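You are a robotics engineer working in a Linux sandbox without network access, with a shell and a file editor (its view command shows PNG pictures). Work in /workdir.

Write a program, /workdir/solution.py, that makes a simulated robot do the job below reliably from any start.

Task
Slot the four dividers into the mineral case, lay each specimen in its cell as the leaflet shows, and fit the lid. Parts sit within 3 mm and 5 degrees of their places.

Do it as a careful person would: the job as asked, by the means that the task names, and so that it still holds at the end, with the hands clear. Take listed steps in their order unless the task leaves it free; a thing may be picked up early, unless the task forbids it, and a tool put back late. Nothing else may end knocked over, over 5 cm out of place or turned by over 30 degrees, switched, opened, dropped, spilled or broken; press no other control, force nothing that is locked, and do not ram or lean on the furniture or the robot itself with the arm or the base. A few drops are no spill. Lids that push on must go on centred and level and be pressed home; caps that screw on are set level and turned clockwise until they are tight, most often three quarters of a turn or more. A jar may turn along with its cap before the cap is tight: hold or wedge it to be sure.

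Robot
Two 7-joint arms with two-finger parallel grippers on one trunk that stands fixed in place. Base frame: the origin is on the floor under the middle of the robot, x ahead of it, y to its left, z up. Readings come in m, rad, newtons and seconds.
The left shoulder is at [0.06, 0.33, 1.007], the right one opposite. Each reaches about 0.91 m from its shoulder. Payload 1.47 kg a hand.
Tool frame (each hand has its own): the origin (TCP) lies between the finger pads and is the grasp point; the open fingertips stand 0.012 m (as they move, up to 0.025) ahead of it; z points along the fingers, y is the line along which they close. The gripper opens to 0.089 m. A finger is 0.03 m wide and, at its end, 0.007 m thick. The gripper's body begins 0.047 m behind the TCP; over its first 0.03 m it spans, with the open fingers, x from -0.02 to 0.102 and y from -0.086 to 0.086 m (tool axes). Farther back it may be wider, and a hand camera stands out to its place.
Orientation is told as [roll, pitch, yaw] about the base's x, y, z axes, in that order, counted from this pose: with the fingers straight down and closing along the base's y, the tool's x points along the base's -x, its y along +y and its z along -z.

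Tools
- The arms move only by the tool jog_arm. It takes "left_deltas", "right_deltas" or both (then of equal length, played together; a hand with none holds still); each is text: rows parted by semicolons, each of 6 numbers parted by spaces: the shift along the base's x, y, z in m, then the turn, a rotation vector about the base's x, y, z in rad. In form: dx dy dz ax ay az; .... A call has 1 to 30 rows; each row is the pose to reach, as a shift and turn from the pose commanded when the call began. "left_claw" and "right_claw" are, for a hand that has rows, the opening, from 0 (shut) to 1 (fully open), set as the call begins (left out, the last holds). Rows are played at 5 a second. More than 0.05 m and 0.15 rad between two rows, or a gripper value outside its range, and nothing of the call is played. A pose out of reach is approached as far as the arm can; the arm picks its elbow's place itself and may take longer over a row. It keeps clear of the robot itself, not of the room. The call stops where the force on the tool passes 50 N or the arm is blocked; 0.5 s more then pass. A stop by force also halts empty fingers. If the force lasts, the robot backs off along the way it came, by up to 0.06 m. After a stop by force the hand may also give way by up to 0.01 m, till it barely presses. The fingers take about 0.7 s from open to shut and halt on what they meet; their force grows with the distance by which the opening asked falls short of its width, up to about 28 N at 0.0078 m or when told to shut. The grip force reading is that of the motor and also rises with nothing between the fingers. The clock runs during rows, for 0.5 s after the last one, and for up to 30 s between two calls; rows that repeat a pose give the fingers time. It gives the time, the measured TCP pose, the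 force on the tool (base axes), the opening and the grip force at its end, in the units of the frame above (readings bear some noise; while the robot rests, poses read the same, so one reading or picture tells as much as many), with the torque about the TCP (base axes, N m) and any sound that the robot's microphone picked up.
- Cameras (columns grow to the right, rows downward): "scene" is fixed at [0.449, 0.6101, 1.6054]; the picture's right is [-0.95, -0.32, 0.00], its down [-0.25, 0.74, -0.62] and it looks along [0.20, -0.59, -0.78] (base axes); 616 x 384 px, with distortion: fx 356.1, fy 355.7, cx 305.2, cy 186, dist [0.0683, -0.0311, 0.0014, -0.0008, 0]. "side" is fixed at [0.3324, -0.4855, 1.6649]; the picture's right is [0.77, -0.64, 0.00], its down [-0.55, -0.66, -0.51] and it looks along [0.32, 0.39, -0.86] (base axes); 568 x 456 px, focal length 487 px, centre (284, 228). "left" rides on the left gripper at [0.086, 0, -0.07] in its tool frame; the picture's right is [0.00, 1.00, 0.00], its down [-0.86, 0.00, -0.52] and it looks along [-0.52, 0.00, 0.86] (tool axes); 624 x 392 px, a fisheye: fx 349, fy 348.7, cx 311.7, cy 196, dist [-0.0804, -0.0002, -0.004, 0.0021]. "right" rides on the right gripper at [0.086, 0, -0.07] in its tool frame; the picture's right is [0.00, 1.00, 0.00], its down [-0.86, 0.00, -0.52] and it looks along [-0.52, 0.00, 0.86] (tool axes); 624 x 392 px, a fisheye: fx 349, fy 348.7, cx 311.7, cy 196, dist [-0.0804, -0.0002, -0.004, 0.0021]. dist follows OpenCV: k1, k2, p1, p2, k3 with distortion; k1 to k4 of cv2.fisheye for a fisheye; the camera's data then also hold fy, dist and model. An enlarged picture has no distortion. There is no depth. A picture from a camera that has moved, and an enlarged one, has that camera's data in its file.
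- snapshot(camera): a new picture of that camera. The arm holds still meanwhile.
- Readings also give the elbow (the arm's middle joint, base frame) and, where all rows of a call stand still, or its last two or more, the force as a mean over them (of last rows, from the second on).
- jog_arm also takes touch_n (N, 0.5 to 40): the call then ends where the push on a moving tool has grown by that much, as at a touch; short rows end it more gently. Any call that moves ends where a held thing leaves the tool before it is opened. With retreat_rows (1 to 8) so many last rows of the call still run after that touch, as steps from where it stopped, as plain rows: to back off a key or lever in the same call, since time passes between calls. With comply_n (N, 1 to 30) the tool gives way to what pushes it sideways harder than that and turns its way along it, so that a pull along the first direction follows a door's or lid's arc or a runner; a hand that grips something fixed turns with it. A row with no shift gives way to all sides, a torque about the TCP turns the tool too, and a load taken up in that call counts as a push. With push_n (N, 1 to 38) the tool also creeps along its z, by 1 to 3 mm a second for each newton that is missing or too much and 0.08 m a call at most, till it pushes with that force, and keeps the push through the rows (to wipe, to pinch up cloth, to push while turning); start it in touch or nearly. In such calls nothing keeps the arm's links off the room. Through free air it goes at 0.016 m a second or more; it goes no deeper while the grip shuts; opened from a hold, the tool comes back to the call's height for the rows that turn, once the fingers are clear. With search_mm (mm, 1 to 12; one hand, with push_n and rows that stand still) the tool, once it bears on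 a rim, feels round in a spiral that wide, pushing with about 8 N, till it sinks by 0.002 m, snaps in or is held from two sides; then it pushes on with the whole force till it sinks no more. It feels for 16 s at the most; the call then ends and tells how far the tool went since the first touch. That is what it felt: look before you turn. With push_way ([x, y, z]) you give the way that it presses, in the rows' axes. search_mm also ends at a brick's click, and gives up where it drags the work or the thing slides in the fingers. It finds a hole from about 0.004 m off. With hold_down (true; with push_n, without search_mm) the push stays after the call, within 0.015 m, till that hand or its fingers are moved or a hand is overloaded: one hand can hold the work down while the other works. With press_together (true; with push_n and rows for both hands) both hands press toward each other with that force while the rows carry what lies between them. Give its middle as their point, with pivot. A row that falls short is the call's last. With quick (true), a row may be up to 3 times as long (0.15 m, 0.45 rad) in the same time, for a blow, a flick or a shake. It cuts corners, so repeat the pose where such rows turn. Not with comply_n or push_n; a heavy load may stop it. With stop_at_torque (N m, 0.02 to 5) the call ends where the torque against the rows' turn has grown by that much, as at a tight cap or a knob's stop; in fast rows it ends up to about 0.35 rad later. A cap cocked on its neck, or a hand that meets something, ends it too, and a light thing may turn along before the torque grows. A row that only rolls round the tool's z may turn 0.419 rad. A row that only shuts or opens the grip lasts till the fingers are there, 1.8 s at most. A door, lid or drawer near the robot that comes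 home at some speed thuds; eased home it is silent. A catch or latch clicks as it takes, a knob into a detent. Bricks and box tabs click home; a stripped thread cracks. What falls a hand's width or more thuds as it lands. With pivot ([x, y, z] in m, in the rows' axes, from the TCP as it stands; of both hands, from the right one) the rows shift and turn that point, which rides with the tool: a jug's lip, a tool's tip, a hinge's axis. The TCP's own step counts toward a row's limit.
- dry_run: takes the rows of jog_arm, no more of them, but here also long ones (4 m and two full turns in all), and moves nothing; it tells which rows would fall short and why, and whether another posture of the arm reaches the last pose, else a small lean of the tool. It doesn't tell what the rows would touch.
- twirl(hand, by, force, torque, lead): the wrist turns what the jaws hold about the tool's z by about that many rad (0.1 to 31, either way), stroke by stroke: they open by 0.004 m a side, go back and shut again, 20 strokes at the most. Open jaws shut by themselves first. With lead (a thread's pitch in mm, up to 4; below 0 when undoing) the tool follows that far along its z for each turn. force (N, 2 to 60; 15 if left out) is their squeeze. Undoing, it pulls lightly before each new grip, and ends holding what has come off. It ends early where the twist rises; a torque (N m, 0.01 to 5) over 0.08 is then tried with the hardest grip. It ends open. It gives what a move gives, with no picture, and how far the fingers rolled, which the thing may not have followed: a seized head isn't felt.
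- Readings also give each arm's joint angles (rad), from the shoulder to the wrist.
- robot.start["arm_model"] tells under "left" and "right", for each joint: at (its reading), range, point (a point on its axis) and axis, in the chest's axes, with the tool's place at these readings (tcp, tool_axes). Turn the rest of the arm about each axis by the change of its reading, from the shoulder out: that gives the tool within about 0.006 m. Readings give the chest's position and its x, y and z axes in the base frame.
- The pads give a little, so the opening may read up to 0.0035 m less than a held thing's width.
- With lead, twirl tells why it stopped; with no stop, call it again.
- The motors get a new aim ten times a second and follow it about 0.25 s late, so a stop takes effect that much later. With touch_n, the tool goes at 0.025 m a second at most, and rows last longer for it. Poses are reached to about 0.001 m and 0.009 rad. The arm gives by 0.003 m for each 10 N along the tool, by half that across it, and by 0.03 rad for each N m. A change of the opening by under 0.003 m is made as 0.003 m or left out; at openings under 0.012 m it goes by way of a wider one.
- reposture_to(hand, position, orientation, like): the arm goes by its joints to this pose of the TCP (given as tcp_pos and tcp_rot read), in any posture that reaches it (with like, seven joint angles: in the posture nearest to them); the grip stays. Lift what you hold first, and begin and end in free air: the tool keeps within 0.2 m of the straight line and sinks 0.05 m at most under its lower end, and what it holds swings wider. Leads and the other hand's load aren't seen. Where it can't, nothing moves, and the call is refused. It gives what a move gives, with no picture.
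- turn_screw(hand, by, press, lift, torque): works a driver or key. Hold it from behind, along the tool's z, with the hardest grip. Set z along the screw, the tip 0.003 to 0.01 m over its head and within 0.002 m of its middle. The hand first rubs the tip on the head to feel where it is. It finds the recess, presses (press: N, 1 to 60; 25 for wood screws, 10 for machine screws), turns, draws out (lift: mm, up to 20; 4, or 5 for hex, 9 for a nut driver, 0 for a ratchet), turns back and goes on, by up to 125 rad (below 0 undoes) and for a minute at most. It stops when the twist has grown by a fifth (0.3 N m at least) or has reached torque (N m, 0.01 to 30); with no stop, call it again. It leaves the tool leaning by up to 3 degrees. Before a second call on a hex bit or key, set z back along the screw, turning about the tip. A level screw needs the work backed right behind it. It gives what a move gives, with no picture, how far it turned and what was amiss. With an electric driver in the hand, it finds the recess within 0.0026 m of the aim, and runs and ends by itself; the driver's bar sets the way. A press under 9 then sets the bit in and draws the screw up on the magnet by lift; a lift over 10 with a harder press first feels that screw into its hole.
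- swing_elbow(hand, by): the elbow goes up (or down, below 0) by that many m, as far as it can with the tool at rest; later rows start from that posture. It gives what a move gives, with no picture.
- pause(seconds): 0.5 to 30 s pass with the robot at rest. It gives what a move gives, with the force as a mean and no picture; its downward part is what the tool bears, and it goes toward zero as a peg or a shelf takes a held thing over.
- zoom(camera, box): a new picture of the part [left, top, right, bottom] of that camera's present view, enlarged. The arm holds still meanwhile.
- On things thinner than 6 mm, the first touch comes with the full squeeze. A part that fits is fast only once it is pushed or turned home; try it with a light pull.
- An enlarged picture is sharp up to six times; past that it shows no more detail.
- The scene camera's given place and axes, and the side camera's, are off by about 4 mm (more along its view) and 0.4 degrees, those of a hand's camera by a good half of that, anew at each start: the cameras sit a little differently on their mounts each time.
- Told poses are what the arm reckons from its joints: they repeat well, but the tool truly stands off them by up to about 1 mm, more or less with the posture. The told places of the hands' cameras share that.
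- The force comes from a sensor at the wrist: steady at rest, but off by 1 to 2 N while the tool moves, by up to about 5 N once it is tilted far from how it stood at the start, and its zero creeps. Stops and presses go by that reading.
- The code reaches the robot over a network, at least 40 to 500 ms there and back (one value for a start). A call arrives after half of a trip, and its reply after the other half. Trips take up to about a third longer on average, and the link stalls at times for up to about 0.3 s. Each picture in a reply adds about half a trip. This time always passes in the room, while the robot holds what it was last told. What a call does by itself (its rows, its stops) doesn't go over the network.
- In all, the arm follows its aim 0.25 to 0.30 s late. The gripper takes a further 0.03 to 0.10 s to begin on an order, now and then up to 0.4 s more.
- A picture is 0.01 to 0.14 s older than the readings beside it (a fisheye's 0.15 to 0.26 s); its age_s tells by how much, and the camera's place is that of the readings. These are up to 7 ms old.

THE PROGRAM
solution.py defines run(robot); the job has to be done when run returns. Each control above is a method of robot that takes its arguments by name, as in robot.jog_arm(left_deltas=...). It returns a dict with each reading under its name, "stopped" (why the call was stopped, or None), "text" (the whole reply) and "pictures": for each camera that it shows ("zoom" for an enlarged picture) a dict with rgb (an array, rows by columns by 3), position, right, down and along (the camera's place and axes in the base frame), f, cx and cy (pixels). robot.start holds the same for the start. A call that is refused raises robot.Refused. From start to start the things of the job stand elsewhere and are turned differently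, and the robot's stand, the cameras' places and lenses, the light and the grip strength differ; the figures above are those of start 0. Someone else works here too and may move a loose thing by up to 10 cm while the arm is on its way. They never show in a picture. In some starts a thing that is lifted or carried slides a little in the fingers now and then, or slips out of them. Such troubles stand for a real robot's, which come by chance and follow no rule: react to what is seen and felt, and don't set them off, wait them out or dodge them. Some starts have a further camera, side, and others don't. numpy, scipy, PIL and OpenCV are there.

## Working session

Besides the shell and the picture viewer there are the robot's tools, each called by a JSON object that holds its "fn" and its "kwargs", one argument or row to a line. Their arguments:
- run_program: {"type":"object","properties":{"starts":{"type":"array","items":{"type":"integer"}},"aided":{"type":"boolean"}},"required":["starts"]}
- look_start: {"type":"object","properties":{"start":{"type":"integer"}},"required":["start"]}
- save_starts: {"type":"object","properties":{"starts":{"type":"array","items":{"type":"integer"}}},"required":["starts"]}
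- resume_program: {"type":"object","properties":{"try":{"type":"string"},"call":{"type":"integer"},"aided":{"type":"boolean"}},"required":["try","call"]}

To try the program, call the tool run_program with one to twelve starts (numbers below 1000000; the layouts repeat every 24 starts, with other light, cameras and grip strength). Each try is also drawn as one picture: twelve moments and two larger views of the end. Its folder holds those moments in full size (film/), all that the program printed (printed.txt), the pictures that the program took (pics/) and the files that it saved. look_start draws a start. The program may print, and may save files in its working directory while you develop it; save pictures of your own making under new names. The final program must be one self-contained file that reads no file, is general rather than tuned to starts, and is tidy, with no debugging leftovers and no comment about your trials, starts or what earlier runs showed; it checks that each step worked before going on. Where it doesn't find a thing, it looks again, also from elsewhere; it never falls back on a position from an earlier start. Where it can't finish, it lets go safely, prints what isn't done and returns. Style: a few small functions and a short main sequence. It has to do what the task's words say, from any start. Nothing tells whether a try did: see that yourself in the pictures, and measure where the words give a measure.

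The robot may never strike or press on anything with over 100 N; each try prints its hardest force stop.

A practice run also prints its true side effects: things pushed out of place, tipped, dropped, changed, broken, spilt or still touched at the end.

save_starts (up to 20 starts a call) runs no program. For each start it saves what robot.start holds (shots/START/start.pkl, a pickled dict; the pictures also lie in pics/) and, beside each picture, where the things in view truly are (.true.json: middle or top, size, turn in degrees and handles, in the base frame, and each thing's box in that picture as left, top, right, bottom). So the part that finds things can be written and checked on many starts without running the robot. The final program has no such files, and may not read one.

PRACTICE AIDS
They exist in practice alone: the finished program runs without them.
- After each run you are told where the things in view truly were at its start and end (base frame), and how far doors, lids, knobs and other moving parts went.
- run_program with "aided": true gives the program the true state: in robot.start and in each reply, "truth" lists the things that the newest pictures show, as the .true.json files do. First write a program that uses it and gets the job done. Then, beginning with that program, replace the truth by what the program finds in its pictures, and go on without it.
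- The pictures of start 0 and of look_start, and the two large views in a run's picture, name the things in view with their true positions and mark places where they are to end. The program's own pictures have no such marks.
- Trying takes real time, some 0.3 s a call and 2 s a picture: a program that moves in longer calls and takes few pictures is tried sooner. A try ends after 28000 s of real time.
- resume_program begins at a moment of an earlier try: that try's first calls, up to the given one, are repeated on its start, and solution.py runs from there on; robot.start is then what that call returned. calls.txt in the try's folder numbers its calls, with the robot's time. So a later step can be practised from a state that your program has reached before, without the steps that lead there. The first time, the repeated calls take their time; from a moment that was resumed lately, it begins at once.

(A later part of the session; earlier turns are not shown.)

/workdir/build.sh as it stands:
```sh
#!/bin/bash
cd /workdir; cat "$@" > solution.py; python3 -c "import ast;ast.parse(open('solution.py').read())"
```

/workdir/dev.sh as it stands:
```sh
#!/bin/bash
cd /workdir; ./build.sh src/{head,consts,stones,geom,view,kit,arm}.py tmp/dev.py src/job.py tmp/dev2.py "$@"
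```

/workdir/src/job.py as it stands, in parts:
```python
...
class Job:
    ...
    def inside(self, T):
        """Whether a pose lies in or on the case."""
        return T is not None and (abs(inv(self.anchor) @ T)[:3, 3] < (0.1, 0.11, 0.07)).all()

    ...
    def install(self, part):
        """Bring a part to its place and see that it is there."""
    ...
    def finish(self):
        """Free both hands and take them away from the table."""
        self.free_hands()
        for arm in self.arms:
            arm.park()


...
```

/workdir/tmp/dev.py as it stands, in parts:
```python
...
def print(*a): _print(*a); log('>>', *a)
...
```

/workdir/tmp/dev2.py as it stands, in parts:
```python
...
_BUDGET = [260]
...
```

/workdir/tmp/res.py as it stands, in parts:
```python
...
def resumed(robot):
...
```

```bash
cd /workdir; python3 tmp/mkres.py 034_start43:745 037_start61:60 037_start66:194 && cat > tmp/x1.py <<'E'

_BUDGET[0] = 330
def run(robot):
    job = resumed(robot)
    todo = [t for t in job.dividers + job.specimens + [job.lid] if t not in job.done]
    part = next((t for t in todo if t.name == 'obsidian' and job.inside(t.pose)), todo[0])
    print(part.name, job.install(part))
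    job.finish()
E
./dev.sh tmp/res.py tmp/x1.py; sed -n 745,747p runs/034_start43/calls.txt | cut -c1-100
```

```text
/workdir/runs/034_start43/state_0325.pk 3662.0 ['sodalite', 'quartz', 'amethyst', 'calcite', 'near long divider', 'rhodonite', 'right short divider', 'jasper', 'malachite', 'sulphur', 'far long divider', 'left short divider']
/workdir/runs/037_start61/state_0023.pk 196.0 []
/workdir/runs/037_start66/state_0058.pk 563.0 ['near long divider', 'left short divider', 'far long divider']
745 2101.7 s jog_arm
746 2101.8 s zoom
747 2104.6 s jog_arm
```

{"fn": "resume_program", "kwargs": {
  "try": "034_start43",
  "call": 745
}}

```text
start 43: the program ran to its end; ended at 2694 s after 213 calls; force stops 1, the hardest at 50 N; side effects: none; picture: runs/044_start43/film.png
truly, at the start (base frame, m): mineral case middle [0.674, 0.005, 0.767], turned -90.0 degrees; long divider middle [0.55, 0.27, 0.76], turned -90.0 degrees; short divider middle [0.77, -0.26, 0.76], turned -90.0 degrees; long divider middle [0.59, 0.27, 0.76], turned -90.0 degrees; short divider middle [0.81, -0.26, 0.76], turned -90.0 degrees; jasper specimen middle [0.563, -0.261, 0.759], turned -72.0 degrees; malachite specimen middle [0.564, -0.185, 0.759], turned -63.0 degrees; quartz specimen middle [0.716, -0.287, 0.759], turned 53.0 degrees; sodalite specimen middle [0.684, -0.366, 0.759], turned -63.0 degrees; sulphur specimen middle [0.624, -0.2, 0.759], turned 140.0 degrees; amethyst specimen middle [0.6, -0.312, 0.759], turned 168.0 degrees; rhodonite specimen middle [0.563, -0.397, 0.755], turned 119.0 degrees; obsidian specimen middle [0.701, -0.186, 0.759], turned -66.0 degrees; calcite specimen middle [0.632, -0.26, 0.759], turned -107.0 degrees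; glazed case lid middle [0.73, 0.275, 0.764], turned -90.0 degrees; blue craft board middle [0.685, 0.005, 0.748], turned -90.0 degrees
truly, at the end (base frame, m): mineral case middle [0.673, 0.003, 0.767], turned -90.0 degrees; long divider middle [0.637, 0.025, 0.786], turned -55.0 degrees; short divider middle [0.683, 0.01, 0.789], turned -153.0 degrees; long divider middle [0.706, 0.039, 0.777], turned -89.0 degrees; short divider middle [0.557, 0.139, 0.76], turned -180.0 degrees; jasper specimen middle [0.737, 0.071, 0.767], turned -89.0 degrees; malachite specimen middle [0.737, 0.004, 0.767], turned -90.0 degrees; quartz specimen middle [0.736, -0.065, 0.767], turned -87.0 degrees; sodalite specimen middle [0.676, 0.072, 0.767], turned -89.0 degrees; sulphur specimen middle [0.677, 0.003, 0.767], turned -90.0 degrees; amethyst specimen middle [0.677, -0.064, 0.767], turned -91.0 degrees; rhodonite specimen middle [0.616, 0.07, 0.767], turned -90.0 degrees; obsidian specimen middle [0.615, 0.013, 0.767], turned -87.0 degrees; calcite specimen middle [0.617, -0.065, 0.767], turned -90.0 degrees; glazed case lid middle [0.729, 0.275, 0.764], turned -90.0 degrees
right short divider False
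```

```bash
cd /workdir; awk '$2>3655 && $2<3705' runs/034_start43/calls.txt | cut -c1-60; awk '$2>193 && $2<205' runs/037_start61/calls.txt
```

```text
1297 3660.7 s jog_arm
1298 3661.7 s jog_arm
1299 3661.7 s zoom
1300 3661.8 s zoom
1301 3661.9 s zoom
1302 3699.1 s jog_arm
1303 3702.9 s jog_arm
59 195.8 s jog_arm
60 196.1 s zoom
```

```bash
cd /workdir; sed -i 's/_BUDGET\[0\] = 330/_BUDGET[0] = 70/' tmp/x1.py; ./dev.sh tmp/res.py tmp/x1.py; grep -c '_BUDGET\[0\] = 70' solution.py
```

```text
1
```

{"fn": "resume_program", "kwargs": {
  "try": "034_start43",
  "call": 1301
}}

```text
start 43: the program ran to its end; ended at 3977 s after 89 calls; force stops 5, the hardest at 75 N; side effects: none; picture: runs/045_start43/film.png
truly, at the start (base frame, m): mineral case middle [0.674, 0.005, 0.767], turned -90.0 degrees; long divider middle [0.55, 0.27, 0.76], turned -90.0 degrees; short divider middle [0.77, -0.26, 0.76], turned -90.0 degrees; long divider middle [0.59, 0.27, 0.76], turned -90.0 degrees; short divider middle [0.81, -0.26, 0.76], turned -90.0 degrees; jasper specimen middle [0.563, -0.261, 0.759], turned -72.0 degrees; malachite specimen middle [0.564, -0.185, 0.759], turned -63.0 degrees; quartz specimen middle [0.716, -0.287, 0.759], turned 53.0 degrees; sodalite specimen middle [0.684, -0.366, 0.759], turned -63.0 degrees; sulphur specimen middle [0.624, -0.2, 0.759], turned 140.0 degrees; amethyst specimen middle [0.6, -0.312, 0.759], turned 168.0 degrees; rhodonite specimen middle [0.563, -0.397, 0.755], turned 119.0 degrees; obsidian specimen middle [0.701, -0.186, 0.759], turned -66.0 degrees; calcite specimen middle [0.632, -0.26, 0.759], turned -107.0 degrees; glazed case lid middle [0.73, 0.275, 0.764], turned -90.0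 degrees; blue craft board middle [0.685, 0.005, 0.748], turned -90.0 degrees
truly, at the end (base frame, m): mineral case middle [0.673, 0.003, 0.767], turned -90.0 degrees; long divider middle [0.63, -0.26, 0.75], turned -90.0 degrees; short divider middle [0.557, -0.141, 0.76], turned -180.0 degrees; long divider middle [0.705, 0.033, 0.776], turned -89.0 degrees; short divider middle [0.557, 0.139, 0.76], turned -180.0 degrees; jasper specimen middle [0.737, 0.071, 0.767], turned -89.0 degrees; malachite specimen middle [0.737, 0.003, 0.767], turned -90.0 degrees; quartz specimen middle [0.736, -0.065, 0.767], turned -87.0 degrees; sodalite specimen middle [0.676, 0.071, 0.767], turned -89.0 degrees; sulphur specimen middle [0.677, 0.003, 0.767], turned -90.0 degrees; amethyst specimen middle [0.676, -0.064, 0.767], turned -91.0 degrees; rhodonite specimen middle [0.619, 0.057, 0.767], turned -90.0 degrees; obsidian specimen middle [0.616, 0.002, 0.767], turned -89.0 degrees; calcite specimen middle [0.617, -0.065, 0.767], turned -90.0 degrees; glazed case lid middle [0.729, 0.275, 0.764], turned -90.0 degrees
obsidian False
```

```bash
cd /workdir; grep -v "look" runs/045_start43/log.txt | cut -c1-230 | head -70; ls runs | grep start43; grep -i -E "force|stop" runs/045_start43/printed.txt | head
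```

```text
   c2 t3633 r 52 [ 0.48 -0.71  1.03] [-0.7  0.   0. ] err [-0.4  0.3  0. ] [1. 4. 7.] F [-0.9, 0.2, -0.7] w 0.0888 0.0 q [ 1.5 -1.1 -1.4  1.4 -1.1  1.9  0.6]  M [-0.03, -0.12, -0.01]  ['stops so far: 5, the hardest at 75 N']
   c5 t3645 l 33 [ 0.5897 -0.0031  0.8569] [1.93 0.23 0.31] err [ 0.1 -0.1  0. ] [ 2.  0. -7.] F [-1.4, -1.0, -0.9] w 0.0888 0.0 q [ 0.2  0.8  0.7  1.4 -0.9  1.3  3.1]  M [0.21, -0.21, -0.02]  ['stops so far: 5, the hardest at 75 
   c7 t3650 l 25 [0.6172 0.0173 0.8619] [0.53 0.09 0.03] err [-0.3 -0.3  0.5] [ 3. -4. -2.] F [-1.7, -1.1, -1.2] w 0.0888 0.0 q [-0.1  0.9  1.   1.4 -0.9  1.2  1.5]  M [0.2, -0.25, 0.01]  ['stops so far: 5, the hardest at 75 N']
   c10 t3658 l 34 [0.6236 0.0095 0.8617] [-1.69 -0.1  -0.09] err [ 0.3  0.3 -0.2] [0. 3. 0.] F [-1.6, -1.2, -1.1] w 0.0888 0.1 q [-0.2  1.2  1.3  1.2 -1.   1.5 -0.8]  M [0.18, -0.19, 0.0]  ['stops so far: 5, the hardest at 75 N']
  refine case [673.5   3.2 748.4] yaw 0.3 tilt 0.0 support 0.67 d [0.1 0.5 0.4] [-0.  -0.   0.2] (0s)
  fit obsidian [615.6  13.2 767.5] yaw 3.5 tilt 1.3 support 0.74 (0s)
  fit obsidian [615.6  13.2 767.5] yaw 3.5 tilt 1.3 support 0.74 (0s)
MEASURE obsidian True [615.6  13.2 767.5] yaw 3.5 tilt 1.3  off [-0.9 10.3  0.5] mm [0.8 1.  3.3] deg (1s)
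DETOUR obsidian [0.617 0.003 0.767] cost 110.9 (10s)
ROUTE obsidian left seat cost 110.9 w 34.5+7.6 take [-2.52 -0.06  0.01] hold [-2.58 -0.04 -0.  ] (25s)
   c14 t3695 l 27 [0.6066 0.0143 0.8247] [-0.02 -0.11  0.01] err [-0.4  0.1  0.1] [ 3. -0. -2.] F [-1.7, -1.4, -1.0] w 0.0 20.2 q [-0.1  1.1  1.   1.3 -0.8  1.4  0.9]  M [0.23, -0.21, -0.03]  ['stops so far: 5, the hardest at 75 N
   c15 t3700 l 38 [0.6066 0.0143 0.7797] [-0.02 -0.11  0.01] err [ 0.4 -0.5 24.9] [ 1. -2. -2.] F [-1.2, -1.3, -0.8] w 0.0 20.2 q [-0.1  1.1  1.   1.3 -0.9  1.3  0.9] {'touch_n': 2.5} M [0.25, -0.13, -0.01] SHORT ['stops so far: 5
  feel 2N left 24.9 (0s)
   c16 t3701 l 30 [0.6076 0.0039 0.8042] [-0.02 -0.11  0.01] err [-0.4  9.6  0.3] [-2. -6. -0.] F [-1.4, -1.3, -0.8] w 0.0 19.0 q [-0.1  1.1  1.   1.3 -0.9  1.3  0.9] {'push_n': 5, 'push_way': [0, 0, -1], 'touch_n': 10} M [0.24, -
   c17 t3704 l 10 [0.6068 0.0135 0.8543] [-0.02 -0.11  0.01] err [ 0.5 -0.7 -0.3] [-1. -3. -1.] F [-1.7, -1.2, -1.4] w 0.0 19.7 q [-0.1  1.   1.1  1.2 -0.8  1.4  0.9]  M [0.2, -0.19, -0.02]  ['stops so far: 5, the hardest at 75 N'
RAKE obsidian [616.2   7.1 767.5] yaw 3.5 tilt 1.3 (13s)
   c18 t3708 l 13 [0.6183 0.0109 0.8615] [0.54 0.09 0.03] err [ 0.5 -0.3  0.1] [-1.  1. -2.] F [-1.4, -1.2, -1.1] w 0.0888 0.1 q [-0.1  0.9  1.   1.4 -0.8  1.2  1.5]  M [0.2, -0.2, 0.0]  ['stops so far: 5, the hardest at 75 N']
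   c20 t3714 l 27 [0.6044 0.0009 0.8607] [-1.22  0.18 -0.06] err [-0.   0.3  0.1] [-5.  1. -2.] F [-1.4, -1.2, -1.2] w 0.0888 0.1 q [-0.3  1.   1.2  1.6 -1.1  1.1 -0.1]  M [0.2, -0.2, 0.04]  ['stops so far: 5, the hardest at 75 N'
   c23 t3722 l 31 [0.6165 0.0333 0.8588] [-3.   -0.14 -0.31] err [ 0.5 -0.1  0.3] [-0.  1.  3.] F [-1.4, -0.9, -0.8] w 0.0888 0.1 q [-0.4  1.3  1.5  1.4 -1.   1.4 -2.1]  M [0.12, -0.17, 0.04]  ['stops so far: 5, the hardest at 75 
  refine case [673.8   3.5 748.3] yaw 0.2 tilt 0.0 support 0.63 d [0.2 0.3 0.3] [ 0.  -0.  -0.1] (0s)
  fit obsidian [615.1  13.5 768.1] yaw 3.6 tilt 0.6 support 0.69 (1s)
  fit obsidian [615.1  13.5 768.1] yaw 3.6 tilt 0.6 support 0.68 (0s)
MEASURE obsidian True [615.1  13.5 768.1] yaw 3.6 tilt 0.6  off [-1.6 10.1  1.1] mm [0.1 0.6 3.4] deg (2s)
DETOUR obsidian [0.617 0.003 0.767] cost 116.4 (10s)
ROUTE obsidian left seat cost 116.4 w 34.1+11.6 take [ 0.59 -0.05  0.07] hold [ 0.53 -0.04  0.07] (25s)
   c28 t3764 l 55 [0.48 0.71 1.03] [0.7 0.  0. ] err [ 0.1  0.4 -0.2] [ 3. -2. -2.] F [-1.3, -1.3, -0.8] w 0.0888 0.1 q [-1.6  0.6  1.3  1.4 -0.6  1.5  0.3]  M [0.21, -0.16, -0.01]  ['stops so far: 5, the hardest at 75 N']
   c30 t3773 l 30 [0.6061 0.0137 0.8251] [ 0.   -0.11 -0.01] err [0.  0.3 0.3] [-1. -4.  3.] F [-1.6, -1.2, -0.7] w 0.0 23.2 q [ 0.2  0.8  0.4  1.3 -0.3  1.2  0.7]  M [0.2, -0.19, -0.02]  ['stops so far: 5, the hardest at 75 N']
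   c31 t3778 l 38 [0.6061 0.0137 0.7801] [ 0.   -0.11 -0.01] err [ 0.3 -0.2 24.1] [-1. -4.  3.] F [-1.3, -1.4, -0.6] w 0.0 23.0 q [ 0.2  0.8  0.4  1.3 -0.3  1.1  0.7] {'touch_n': 2.5} M [0.22, -0.18, -0.01] SHORT ['stops so far: 5
  feel 2N left 24.1 (0s)
   c32 t3784 l 30 [0.6078 0.0036 0.8044] [ 0.   -0.11 -0.01] err [ 2.   1.4 -0.3] [ -1. -10.   5.] F [-1.4, 1.4, 4.8] w 0.0 22.1 q [ 0.2  0.9  0.4  1.3 -0.3  1.1  0.7] {'push_n': 5, 'push_way': [0, 0, -1], 'touch_n': 10} M [0.24, 
   c33 t3787 l 10 [0.6098 0.005  0.8541] [ 0.01 -0.1  -0.01] err [-1.7 -1.3 -3.7] [-0.  7. -3.] F [-1.9, -1.1, -1.2] w 0.0 23.0 q [ 0.2  0.8  0.4  1.2 -0.3  1.2  0.7]  M [0.18, -0.22, -0.01]  ['stops so far: 5, the hardest at 75 N
RAKE obsidian [616.1   7.4 768.1] yaw 3.6 tilt 0.6 (13s)
   c35 t3796 l 33 [ 0.5881 -0.0109  0.8561] [1.89 0.26 0.33] err [-0.5 -0.2  0.2] [-2.  1. -7.] F [-1.9, -1.3, -1.1] w 0.0888 0.0 q [ 0.8  0.7 -0.1  1.5 -0.4  1.1  2.8]  M [0.25, -0.27, -0.02]  ['stops so far: 5, the hardest at 75
   c37 t3802 l 29 [0.6141 0.0214 0.8611] [ 0.27  0.15 -0.11] err [-0.1  0.1 -0. ] [ 2. -4.  1.] F [-1.8, -1.1, -0.7] w 0.0888 0.1 q [ 0.2  0.6  0.4  1.7 -0.2  0.8  0.9]  M [0.17, -0.25, 0.05]  ['stops so far: 5, the hardest at 75 
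   c40 t3810 l 31 [0.6245 0.002  0.8629] [-1.68 -0.1  -0.08] err [-0.3 -0.1  0.5] [ 5. -5. -1.] F [-1.7, -1.1, -1.1] w 0.0888 0.0 q [ 0.1  0.9  0.7  1.2 -0.4  1.3 -1. ]  M [0.18, -0.2, 0.02]  ['stops so far: 5, the hardest at 75 N
  refine case [673.5   2.8 748.4] yaw 0.3 tilt 0.0 support 0.71 d [-0.3 -0.7  0.4] [-0.  -0.   0.1] (0s)
  fit obsidian [616.6   5.1 766.8] yaw 3.4 tilt 0.9 support 0.74 (0s)
  fit obsidian [616.6   5.1 766.8] yaw 3.4 tilt 0.9 support 0.74 (0s)
MEASURE obsidian True [616.6   5.1 766.8] yaw 3.4 tilt 0.9  off [ 0.1  2.6 -0.2] mm [0.7 0.5 3.1] deg (1s)
DETOUR obsidian [ 0.556 -0.161  0.758] cost 10.5 (56s)
ROUTE obsidian right REST [ 0.556 -0.161  0.758] cost 10.5 w 33.7+4.4 take [ 0.61 -0.12  0.08] hold [ 0.58 -0.11  0.07] (71s)
   c45 t3848 l 36 [0.48 0.71 1.03] [0.7 0.  0. ] err [ 0.  -0.5  0.7] [ 1. -2.  2.] F [-1.9, -1.3, -1.0] w 0.0888 0.1 q [-0.9  0.3  0.2  1.5 -0.1  1.4  0. ]  M [0.2, -0.25, 0.01]  ['stops so far: 5, the hardest at 75 N']
   c46 t3855 r 30 [ 0.6211 -0.0024  0.8399] [ 0.61 -0.12  0.08] err [-0.6  0.1 -0.6] [-4.  2. -4.] F [-0.7, 0.6, -0.9] w 0.0381 0.0 q [ 0.2  0.9  0.5  1.2 -0.2  1.2  0. ]  M [-0.09, -0.08, -0.02]  ['stops so far: 5, the hardest at
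  refine obsidian [616.8   5.  766.4] yaw 2.9 tilt 0.9 support 0.53 d [ 0.2 -0.2 -0.4] [-0.1  0.  -0.6] (0s)
   c48 t3856 r 2 [ 0.6201 -0.0017  0.8296] [ 0.6  -0.12  0.08] err [ 0.1 -0.2  0.7] [-2. -0. -3.] F [-0.4, 0.6, -0.5] w 0.0381 0.1 q [ 0.2  0.9  0.5  1.2 -0.2  1.2  0. ]  M [-0.09, -0.05, -0.02]  ['stops so far: 5, the hardest at 
   c49 t3860 r 15 [0.6154 0.0016 0.79  ] [ 0.6  -0.12  0.08] err [-0.3 -0.3  0.1] [-2. -0. -3.] F [-0.9, -0.1, -0.6] w 0.0381 0.0 q [ 0.2  0.9  0.4  1.3 -0.2  1.1  0. ] {'touch_n': 3.0} M [0.03, -0.11, -0.03]  ['stops so far: 5, t
  feel 3N left 0.4 (0s)
   c50 t3861 r 2 [0.6153 0.0015 0.79  ] [ 0.6  -0.12  0.08] err [-0.2 -0.2  0.3] [-1. -0. -2.] F [-0.8, -0.1, -0.1] w 0.0333 28.1 q [ 0.2  0.9  0.4  1.3 -0.2  1.1  0. ]  M [0.01, -0.11, -0.02]  ['stops so far: 5, the hardest at 75
TAKE obsidian True width 33.3 (33.7) (0s)
  aim off [ 0.  -0.1 -0. ] gap 6.6 (1s)
   c51 t3865 r 10 [ 0.5541 -0.1645  0.8374] [ 0.58 -0.11  0.08] err [-0.2  0.3  0.2] [5. 1. 5.] F [-0.7, 0.6, -0.7] w 0.0333 28.1 q [-0.2  0.4  0.5  1.9 -0.1  0.9 -0.2]  M [-0.08, -0.07, -0.02]  ['stops so far: 5, the hardest at 7
   c52 t3866 r 2 [ 0.5541 -0.1645  0.8254] [ 0.58 -0.11  0.08] err [-0.5  0.3 -0.4] [5. 2. 7.] F [-0.4, 0.8, -0.6] w 0.0333 27.9 q [-0.2  0.5  0.5  1.9 -0.1  0.9 -0.2]  M [-0.1, -0.05, -0.02]  ['stops so far: 5, the hardest at 75 
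   c53 t3872 r 38 [ 0.5541 -0.1645  0.7794] [ 0.58 -0.11  0.08] err [-0.1  0.7 15.6] [ 3. -5. -4.] F [-0.7, 0.3, -0.5] w 0.0333 28.3 q [-0.2  0.5  0.5  2.  -0.2  0.8 -0.2] {'touch_n': 2.0} M [-0.03, -0.1, -0.03] SHORT ['stops so f
  feel 2N left 15.6 (0s)
  aim off [-0. -0.  0.] gap 6.7 (1s)
   c54 t3874 r 4 [ 0.554  -0.1644  0.8374] [ 0.58 -0.11  0.07] err [ 0.3 -0.6 -0.7] [-0.  1. -4.] F [-0.6, 0.1, -0.8] w 0.0333 27.7 q [-0.2  0.4  0.5  1.9 -0.1  0.9 -0.2]  M [-0.02, -0.08, -0.02]  ['stops so far: 5, the hardest at
   c55 t3875 r 2 [ 0.554  -0.1644  0.8254] [ 0.58 -0.11  0.07] err [-0.1  0.2  0.1] [ 0. -1.  5.] F [-0.9, 0.4, -1.1] w 0.0333 27.8 q [-0.2  0.4  0.5  1.9 -0.1  0.9 -0.2]  M [-0.05, -0.1, -0.03]  ['stops so far: 5, the hardest at 
   c56 t3881 r 38 [ 0.554  -0.1644  0.7794] [ 0.58 -0.11  0.07] err [-0.1  0.2 15.7] [ 0. -1.  5.] F [0.0, 0.3, 0.1] w 0.0333 27.5 q [-0.1  0.5  0.5  1.9 -0.2  0.8 -0.2] {'touch_n': 2.0} M [-0.03, -0.01, -0.03] SHORT ['stops so fa
  feel 2N left 15.7 (0s)
  aim off [-0.  0.  0.] gap 6.7 (1s)
   c57 t3883 r 4 [ 0.554  -0.1843  0.8374] [ 0.58 -0.11  0.07] err [-0.1  0.  -0.1] [ 0. -0.  1.] F [-0.5, 0.0, -1.0] w 0.0333 28.3 q [-0.2  0.4  0.5  1.9 -0.1  0.9 -0.3]  M [0.0, -0.05, -0.03]  ['stops so far: 5, the hardest at 7
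   c58 t3884 r 2 [ 0.554  -0.1843  0.8254] [ 0.58 -0.11  0.07] err [-0.2  0.3 -0.1] [ 0. -0.  1.] F [-0.6, 0.5, -1.0] w 0.0333 27.8 q [-0.2  0.4  0.5  2.  -0.1  0.9 -0.2]  M [-0.08, -0.06, -0.03]  ['stops so far: 5, the hardest at
   c60 t3893 r 38 [ 0.554  -0.1843  0.7794] [ 0.58 -0.11  0.07] err [ 0.2 -0.2  3. ] [ 0. -0.  1.] F [-0.7, 0.1, -0.4] w 0.0333 28.1 q [-0.2  0.5  0.4  2.  -0.2  0.8 -0.2] {'touch_n': 2.0} M [-0.01, -0.1, -0.04] SHORT ['stops so f
  feel 2N left 3.0 (0s)
   c61 t3894 r 2 [ 0.554  -0.1844  0.782 ] [ 0.58 -0.11  0.07] err [ 0.1 -0.1  0.4] [ 0. -0.  1.] F [-0.9, 0.2, -0.4] w 0.0357 0.1 q [-0.2  0.5  0.4  2.  -0.2  0.8 -0.2]  M [-0.03, -0.11, -0.04]  ['stops so far: 5, the hardest at 
   c62 t3896 r 10 [ 0.5593 -0.1881  0.8317] [ 0.58 -0.11  0.07] err [0.1 0.1 0.2] [ 0. -0.  1.] F [-0.3, 0.5, -0.9] w 0.0357 0.2 q [-0.2  0.4  0.5  1.9 -0.1  0.9 -0.3]  M [-0.06, -0.02, -0.03]  ['stops so far: 5, the hardest at 75
PUTDOWN (1s)
CARRY obsidian off [ -61.2 -183.4   -8.5] mm [ 0.1 -0.   2. ] deg (3s)
   c63 t3904 r 29 [ 0.5476 -0.1869  0.8509] [ 2.44 -0.01  0.15] err [-0.6 -0.2  0.3] [-3. -1. -8.] F [-0.3, 0.5, -0.3] w 0.0888 0.1 q [-0.5  0.4  0.8  2.1 -0.2  0.8 -2.1]  M [-0.06, -0.04, -0.02]  ['stops so far: 5, the hardest at
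   c65 t3910 r 29 [ 0.5592 -0.1779  0.8514] [0.54 0.08 0.04] err [-0.2  0.1  0.6] [-2. -1.  2.] F [-0.3, 0.3, -0.5] w 0.0888 0.0 q [-0.2  0.3  0.5  2.1 -0.2  0.7 -0.1]  M [-0.04, -0.04, -0.02]  ['stops so far: 5, the hardest at 75
032_start43
034_start43
044_start43
045_start43
```

View /workdir/runs/045_start43/film.png

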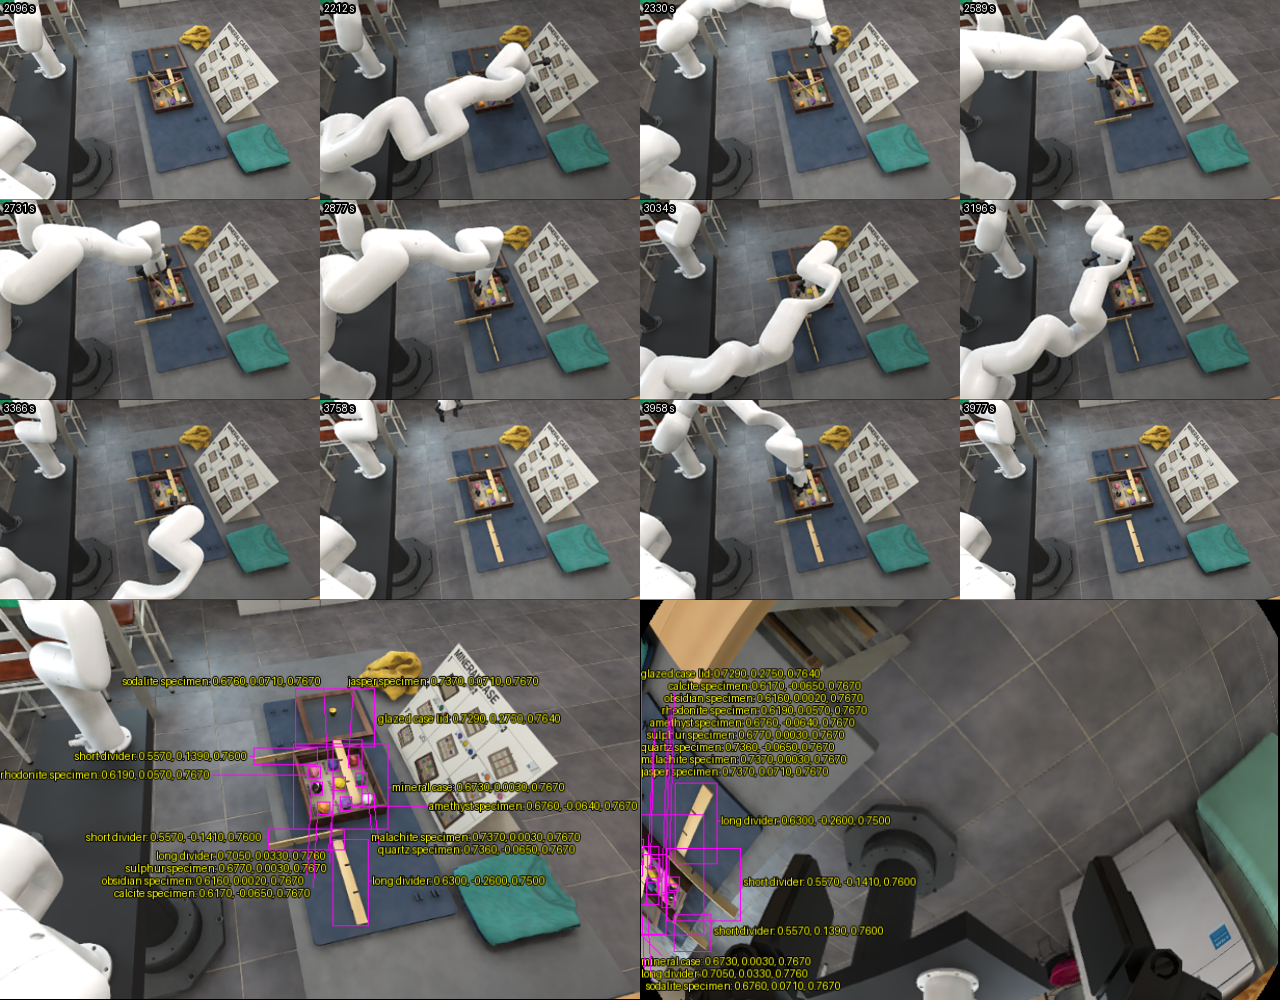

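```bash
cd /workdir; grep -E "^   c(15|16|31|32) " runs/045_start43/log.txt | cut -c130-900; grep -h "push_n" runs/04[0-3]*/log.txt runs/03[7-9]*/log.txt | cut -c1-20,50-330 | head -20
```

```text
 [-0.1  1.1  1.   1.3 -0.9  1.3  0.9] {'touch_n': 2.5} M [0.25, -0.13, -0.01] SHORT ['stops so far: 5, the hardest at 75 N', "stopped in row 20 (left hand): the force on the tool changed by as much as was asked; the commanded pose now lies on the row's line, as far along as the tool go"]
 [-0.1  1.1  1.   1.3 -0.9  1.3  0.9] {'push_n': 5, 'push_way': [0, 0, -1], 'touch_n': 10} M [0.24, -0.15, -0.02] SHORT ['stops so far: 5, the hardest at 75 N', "stopped in row 4 (left hand): the force on the tool changed by as much as was asked; the commanded pose now lies on the row's line, as far along as the tool got"]
 [ 0.2  0.8  0.4  1.3 -0.3  1.1  0.7] {'touch_n': 2.5} M [0.22, -0.18, -0.01] SHORT ['stops so far: 5, the hardest at 75 N', "stopped in row 20 (left hand): the force on the tool changed by as much as was asked; the commanded pose now lies on the row's line, as far along as the tool go"]
q [ 0.2  0.9  0.4  1.3 -0.3  1.1  0.7] {'push_n': 5, 'push_way': [0, 0, -1], 'touch_n': 10} M [0.24, -0.22, 0.01]  ['stops so far: 5, the hardest at 75 N']
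   c37 t722 r 30 [ 00.44 0.25] err [ 1.4 -1.9 -0.6] [-1. -4. -0.] F [-0.2, -1.3, 5.3] w 0.0 22.2 q [ 0.1  1.1  0.2  1.1  0.   0.5 -0.4] {'push_n': 5, 'push_way': [0, 0, -1], 'touch_n': 10} M [-0.19, -0.06, -0.05]  
   c38 t728 r 30 [ 00.5  0.01] err [ -0.5   1.5 -12.2] [ 4. -2.  6.] F [-3.6, 0.5, 4.9] w 0.0 22.7 q [ 0.3  1.3 -0.2  0.7  0.   0.6  0.3] {'push_n': 5, 'push_way': [0, 0, -1], 'touch_n': 10} M [-0.11, -0.04, -0.02] SHORT 
   c50 t786 r 30 [ 00.37 0.03] err [2.2 4.2 0.4] [  7. -10.   0.] F [2.1, 3.9, 5.6] w 0.0 22.8 q [ 0.1  1.2 -0.   0.9  0.1  0.7 -0.1] {'push_n': 5, 'push_way': [0, 0, -1], 'touch_n': 10} M [0.01, -0.16, -0.06]  
   c51 t793 r 30 [ 0  0.37 -0.07] err [-1.6 -4.2 -2. ] [ 2.  5. -0.] F [0.3, 0.1, 4.4] w 0.0 22.9 q [ 0.2  1.1 -0.2  1.1  0.1  0.6  0.3] {'push_n': 5, 'push_way': [0, 0, -1], 'touch_n': 10} M [-0.04, -0.09, 0.0]  
   c63 t848 r 30 [ 00.36 0.05] err [ 2.4 -4.  -0.5] [ -6. -11.   0.] F [1.0, -2.8, 5.0] w 0.0 22.7 q [ 0.1  1.2 -0.   0.9  0.1  0.7 -0.1] {'push_n': 5, 'push_way': [0, 0, -1], 'touch_n': 10} M [-0.13, -0.12, 0.01]  
   c64 t855 r 30 [ 0  0.37 -0.06] err [-0.9  3.8 -2.8] [ 7.  5. -5.] F [-0.3, -0.3, 4.1] w 0.0 23.1 q [ 0.2  1.1 -0.2  1.1  0.1  0.6  0.2] {'push_n': 5, 'push_way': [0, 0, -1], 'touch_n': 10} M [-0.03, -0.12, 0.01]  
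   c76 t913 r 30 [ 00.35 0.01] err [ 2.  -1.8  0.5] [-6. -6.  2.] F [-0.7, -2.0, 4.7] w 0.0 22.2 q [ 0.1  1.2 -0.1  0.9  0.1  0.7  0. ] {'push_n': 5, 'push_way': [0, 0, -1], 'touch_n': 10} M [-0.12, -0.08, 0.02]  
   c77 t920 r 30 [ 0  0.34 -0.1 ] err [-0.4  1.5 -4. ] [11. -0. -3.] F [0.1, -0.3, 4.0] w 0.0 22.1 q [ 0.2  1.1 -0.2  1.1  0.1  0.7  0.4] {'push_n': 5, 'push_way': [0, 0, -1], 'touch_n': 10} M [-0.05, -0.09, 0.02]  
   c89 t978 r 30 [ 00.35 0.04] err [ 1.3 -2.5  0.6] [-4. -6.  0.] F [-0.4, -1.9, 4.7] w 0.0 21.6 q [ 0.1  1.2 -0.1  0.9  0.1  0.7 -0.1] {'push_n': 5, 'push_way': [0, 0, -1], 'touch_n': 10} M [-0.1, -0.03, 0.01]  
   c90 t985 r 30 [ 0  0.35 -0.06] err [-0.3  1.7 -2.8] [10.  2.  4.] F [0.2, -0.1, 4.4] w 0.0 20.7 q [ 0.2  1.1 -0.2  1.1  0.1  0.7  0.2] {'push_n': 5, 'push_way': [0, 0, -1], 'touch_n': 10} M [-0.05, -0.11, 0.01]  
   c102 t1041 r 30 [15  0.36 -0.06] err [ 0.9  0.8 -0.3] [ 2. -4.  3.] F [-2.0, 0.2, 5.1] w 0.0 22.0 q [ 0.2  1.2 -0.2  0.9  0.1  0.7  0.2] {'push_n': 5, 'push_way': [0, 0, -1], 'touch_n': 10} M [0.0, -0.02, 0.02]  
   c103 t1048 r 30 [45  0.33 -0.16] err [ 1.8 -0.2 -0.3] [  1. -12.   1.] F [1.6, -0.4, 5.2] w 0.0 22.4 q [ 0.3  1.1 -0.3  1.   0.1  0.7  0.6] {'push_n': 5, 'push_way': [0, 0, -1], 'touch_n': 10} M [0.0, -0.13, 0.03]  
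   c115 t1106 r 30 [07  0.26 -0.02] err [ 1.1 -0.3 -3.6] [-2. -5. -0.] F [1.2, -0.6, 4.4] w 0.0 22.6 q [ 0.2  1.  -0.1  1.1  0.1  0.7  0.1] {'push_n': 5, 'push_way': [0, 0, -1], 'touch_n': 10} M [-0.04, -0.07, 0.01]  
   c116 t1113 r 30 [39  0.24 -0.1 ] err [ 1.2 -1.2 -0.6] [ 4. -4. -1.] F [2.6, -1.1, 5.8] w 0.0 21.3 q [ 0.3  1.  -0.3  1.2  0.1  0.7  0.5] {'push_n': 5, 'push_way': [0, 0, -1], 'touch_n': 10} M [0.01, -0.08, 0.04]  
   c128 t1170 r 30 [01  0.27 -0.  ] err [ 1.6 -2.6 -0.4] [-6. -4. -1.] F [-0.2, -2.5, 5.4] w 0.0 22.9 q [ 0.2  1.1 -0.1  1.   0.1  0.8  0.1] {'push_n': 5, 'push_way': [0, 0, -1], 'touch_n': 10} M [-0.11, 0.03, 0.01]  
   c129 t1177 r 30 [48  0.24 -0.13] err [-0.1  1.9 -3.4] [ 10. -10.   3.] F [2.3, -1.3, 4.9] w 0.0 21.7 q [ 0.3  1.  -0.3  1.2  0.1  0.7  0.6] {'push_n': 5, 'push_way': [0, 0, -1], 'touch_n': 10} M [-0.01, -0.07, 0.02]  
   c141 t1235 r 30 [12  0.26 -0.03] err [ 1.2  0.8 -2.3] [ 2. -7. -5.] F [1.1, 0.3, 3.6] w 0.0 22.9 q [ 0.2  1.  -0.2  1.1  0.1  0.7  0.2] {'push_n': 5, 'push_way': [0, 0, -1], 'touch_n': 10} M [-0.05, -0.05, 0.01]  
   c142 t1241 r 30 [52  0.24 -0.13] err [ 1.2 -2.2 -1.6] [ 3. -5.  1.] F [2.5, -1.9, 5.2] w 0.0 22.0 q [ 0.3  1.  -0.3  1.3  0.1  0.7  0.6] {'push_n': 5, 'push_way': [0, 0, -1], 'touch_n': 10} M [0.0, -0.05, 0.03]  
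   c154 t1300 r 30 [7 0.25 0.04] err [ 2.4 -1.4 -0.5] [-3. -8.  1.] F [1.3, -0.9, 5.3] w 0.0 22.8 q [ 0.1  1.  -0.1  1.1  0.1  0.8 -0.1] {'push_n': 5, 'push_way': [0, 0, -1], 'touch_n': 10} M [-0.09, 0.0, 0.01]  
   c155 t1306 r 30 [13  0.26 -0.04] err [ 0.2  0.  -3. ] [ 4. -1.  2.] F [2.7, -1.3, 5.1] w 0.0 22.2 q [ 0.2  1.  -0.2  1.2  0.1  0.7  0.2] {'push_n': 5, 'push_way': [0, 0, -1], 'touch_n': 10} M [-0.08, -0.08, 0.01]  
```

```bash
cd /workdir; sed -i 's/_BUDGET\[0\] = 70/_BUDGET[0] = 200/' tmp/x1.py; ./dev.sh tmp/res.py tmp/x1.py
```

```text
(no output)
```

{"fn": "resume_program", "kwargs": {
  "try": "037_start61",
  "call": 60
}}

```text
start 61: the program ran to its end; ended at 515 s after 81 calls; force stops 0; side effects: none; picture: runs/046_start61/film.png
truly, at the start (base frame, m): mineral case middle [0.674, 0.055, 0.767], turned -90.0 degrees; long divider middle [0.55, 0.32, 0.76], turned -90.0 degrees; short divider middle [0.77, -0.21, 0.76], turned -90.0 degrees; long divider middle [0.59, 0.32, 0.76], turned -90.0 degrees; short divider middle [0.81, -0.21, 0.76], turned -90.0 degrees; jasper specimen middle [0.617, -0.253, 0.759], turned 57.0 degrees; malachite specimen middle [0.605, -0.151, 0.759], turned 165.0 degrees; quartz specimen middle [0.73, -0.265, 0.759], turned 139.0 degrees; sodalite specimen middle [0.699, -0.329, 0.759], turned -86.0 degrees; sulphur specimen middle [0.697, -0.149, 0.759], turned 126.0 degrees; amethyst specimen middle [0.563, -0.282, 0.759], turned -102.0 degrees; rhodonite specimen middle [0.563, -0.21, 0.759], turned -104.0 degrees; obsidian specimen middle [0.756, -0.354, 0.751], turned -115.0 degrees; calcite specimen middle [0.588, -0.354, 0.751], turned -22.0 degrees; glazed case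 lid middle [0.73, 0.325, 0.764], turned -90.0 degrees; blue craft board middle [0.685, 0.055, 0.748], turned -90.0 degrees
truly, at the end (base frame, m): mineral case middle [0.674, 0.055, 0.767], turned -90.0 degrees; long divider middle [0.55, 0.32, 0.76], turned -90.0 degrees; short divider middle [0.77, -0.21, 0.76], turned -90.0 degrees; long divider middle [0.705, 0.055, 0.768], turned -90.0 degrees; short divider middle [0.81, -0.21, 0.76], turned -90.0 degrees; jasper specimen middle [0.617, -0.253, 0.759], turned 57.0 degrees; malachite specimen middle [0.605, -0.151, 0.759], turned 165.0 degrees; quartz specimen middle [0.73, -0.265, 0.759], turned 139.0 degrees; sodalite specimen middle [0.699, -0.329, 0.759], turned -86.0 degrees; sulphur specimen middle [0.697, -0.149, 0.759], turned 126.0 degrees; amethyst specimen middle [0.563, -0.282, 0.759], turned -102.0 degrees; rhodonite specimen middle [0.563, -0.21, 0.759], turned -104.0 degrees; obsidian specimen middle [0.756, -0.354, 0.751], turned -115.0 degrees; calcite specimen middle [0.588, -0.354, 0.751], turned -22.0 degrees; glazed case lid middle [0.73, 0.325, 0.764], turned -90.0 degrees
far long divider True
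```

```bash
cd /workdir; grep -E "^(MEASURE|ROUTE|RAKE|TAKE|INSTALL|CARRY|PUTDOWN)" runs/046_start61/log.txt | cut -c1-170
```

```text
MEASURE far long divider True [604.6 319.8 754.4] yaw -90.0 tilt 113.9   (2s)
ROUTE far long divider left REST [0.636 0.    0.87 ] cost 236.1 w 24.0+3.0 take [ 1.57 -0.37 -0.  ] hold [-0.   -0.   -0.79] (7s)
RAKE far long divider [606.9 357.8 754.4] yaw -90.9 tilt 113.9 (39s)
MEASURE far long divider True [609.  329.9 750.4] yaw -90.0 tilt 91.8   (2s)
ROUTE far long divider left REST [0.636 0.    0.87 ] cost 132.9 w 24.0+13.4 take [1.57 0.02 0.16] hold [ 0.07  0.18 -0.78] (6s)
RAKE far long divider [609.8 296.2 750.4] yaw -89.7 tilt 91.8 (18s)
MEASURE far long divider True [609.4 281.1 750.4] yaw -90.7 tilt 90.2   (2s)
ROUTE far long divider left REST [0.636 0.    0.87 ] cost 20.5 w 24.0+3.7 take [ 1.56 -0.    0.  ] hold [ 0.    0.   -0.79] (3s)
TAKE far long divider True width 23.9 (24.0) (0s)
CARRY far long divider off [ 55.8 -69.1 101.4] mm [-35.2  35.1 -84.8] deg (0s)
ROUTE far long divider right seat cost 5.4 w 4.0+14.0 take [-0.12  0.32  0.76] hold [1.57 0.   0.29] (1s)
TAKE far long divider True width 4.0 (4.0) (0s)
CARRY far long divider off [0.  0.2 0.5] mm [ 0. -0.  0.] deg (2s)
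MEASURE far long divider True [704.6  55.6 767.8] yaw -90.0 tilt 0.5  off [ 0.  -0.  -0.7] mm [-0.5  0.  -0. ] deg (2s)
INSTALL far long divider True call 76 t 504 (84s)
```

```bash
cd /workdir; cp -r src old/src16; ./build.sh src/{head,consts,stones,geom,view,kit,arm,job}.py; cp solution.py old/final16.py; wc solution.py; grep -n -E "open\(|pickle|truth|log\(\"|print" solution.py | grep -v "np.log"; awk 'length>120' solution.py | wc -l; python3 -m pyflakes solution.py 2>&1 | head; head -c 2600 src/stones.py | cut -c1-130 | head -12
```

```text
 1516 10333 81738 solution.py
439:    def footprint(self, T, margin):
1229:        free = clearance(spots[:, None] + part.footprint(turn, part.elbowroom), self.solids(part)) > 0.008
1512:        print("Stopped early:", repr(trouble))
1516:    print("Not in place: " + ", ".join(missing) if missing else "The case is fitted, filled and closed.")
0
python3.13: No module named pyflakes

# The specimens in the leaflet's order, far row first and from left to right, each with its corners
# (x,y,z in 0.1 mm) as the leaflet shows it lying in its cell.
SPECIMENS = {
    "jasper": """
        -33,-142,-105 106,76,-105 60,136,-105 -123,-91,-65 -23,-175,-52 113,-120,-61 146,24,-62 40,171,-49
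        -83,145,-59 -137,68,-44 -138,67,-60 -141,53,-61 -140,0,20 18,-174,29 125,-86,20 131,90,30 50,163,17
        -100,136,31 -115,-137,48 70,-65,103 126,95,43 126,102,40 -43,-90,117 25,115,110 -82,62,115""",
    "malachite": """
        -121,-57,-105 -5,-142,-105 108,-62,-105 110,43,-105 -19,149,-105 -119,60,-105 -143,-3,-43 -95,-162,-73
        60,-168,-47 137,-11,-44 99,128,-42 38,190,-68 -138,-29,24 -42,-186,19 -35,-191,16 1,180,29 -123,123,27
        -21,-120,104 65,-172,48 148,-12,49 83,136,48 39,90,104 -123,123,43 -128,103,36 -97,20,80 69,-59,113""",
```

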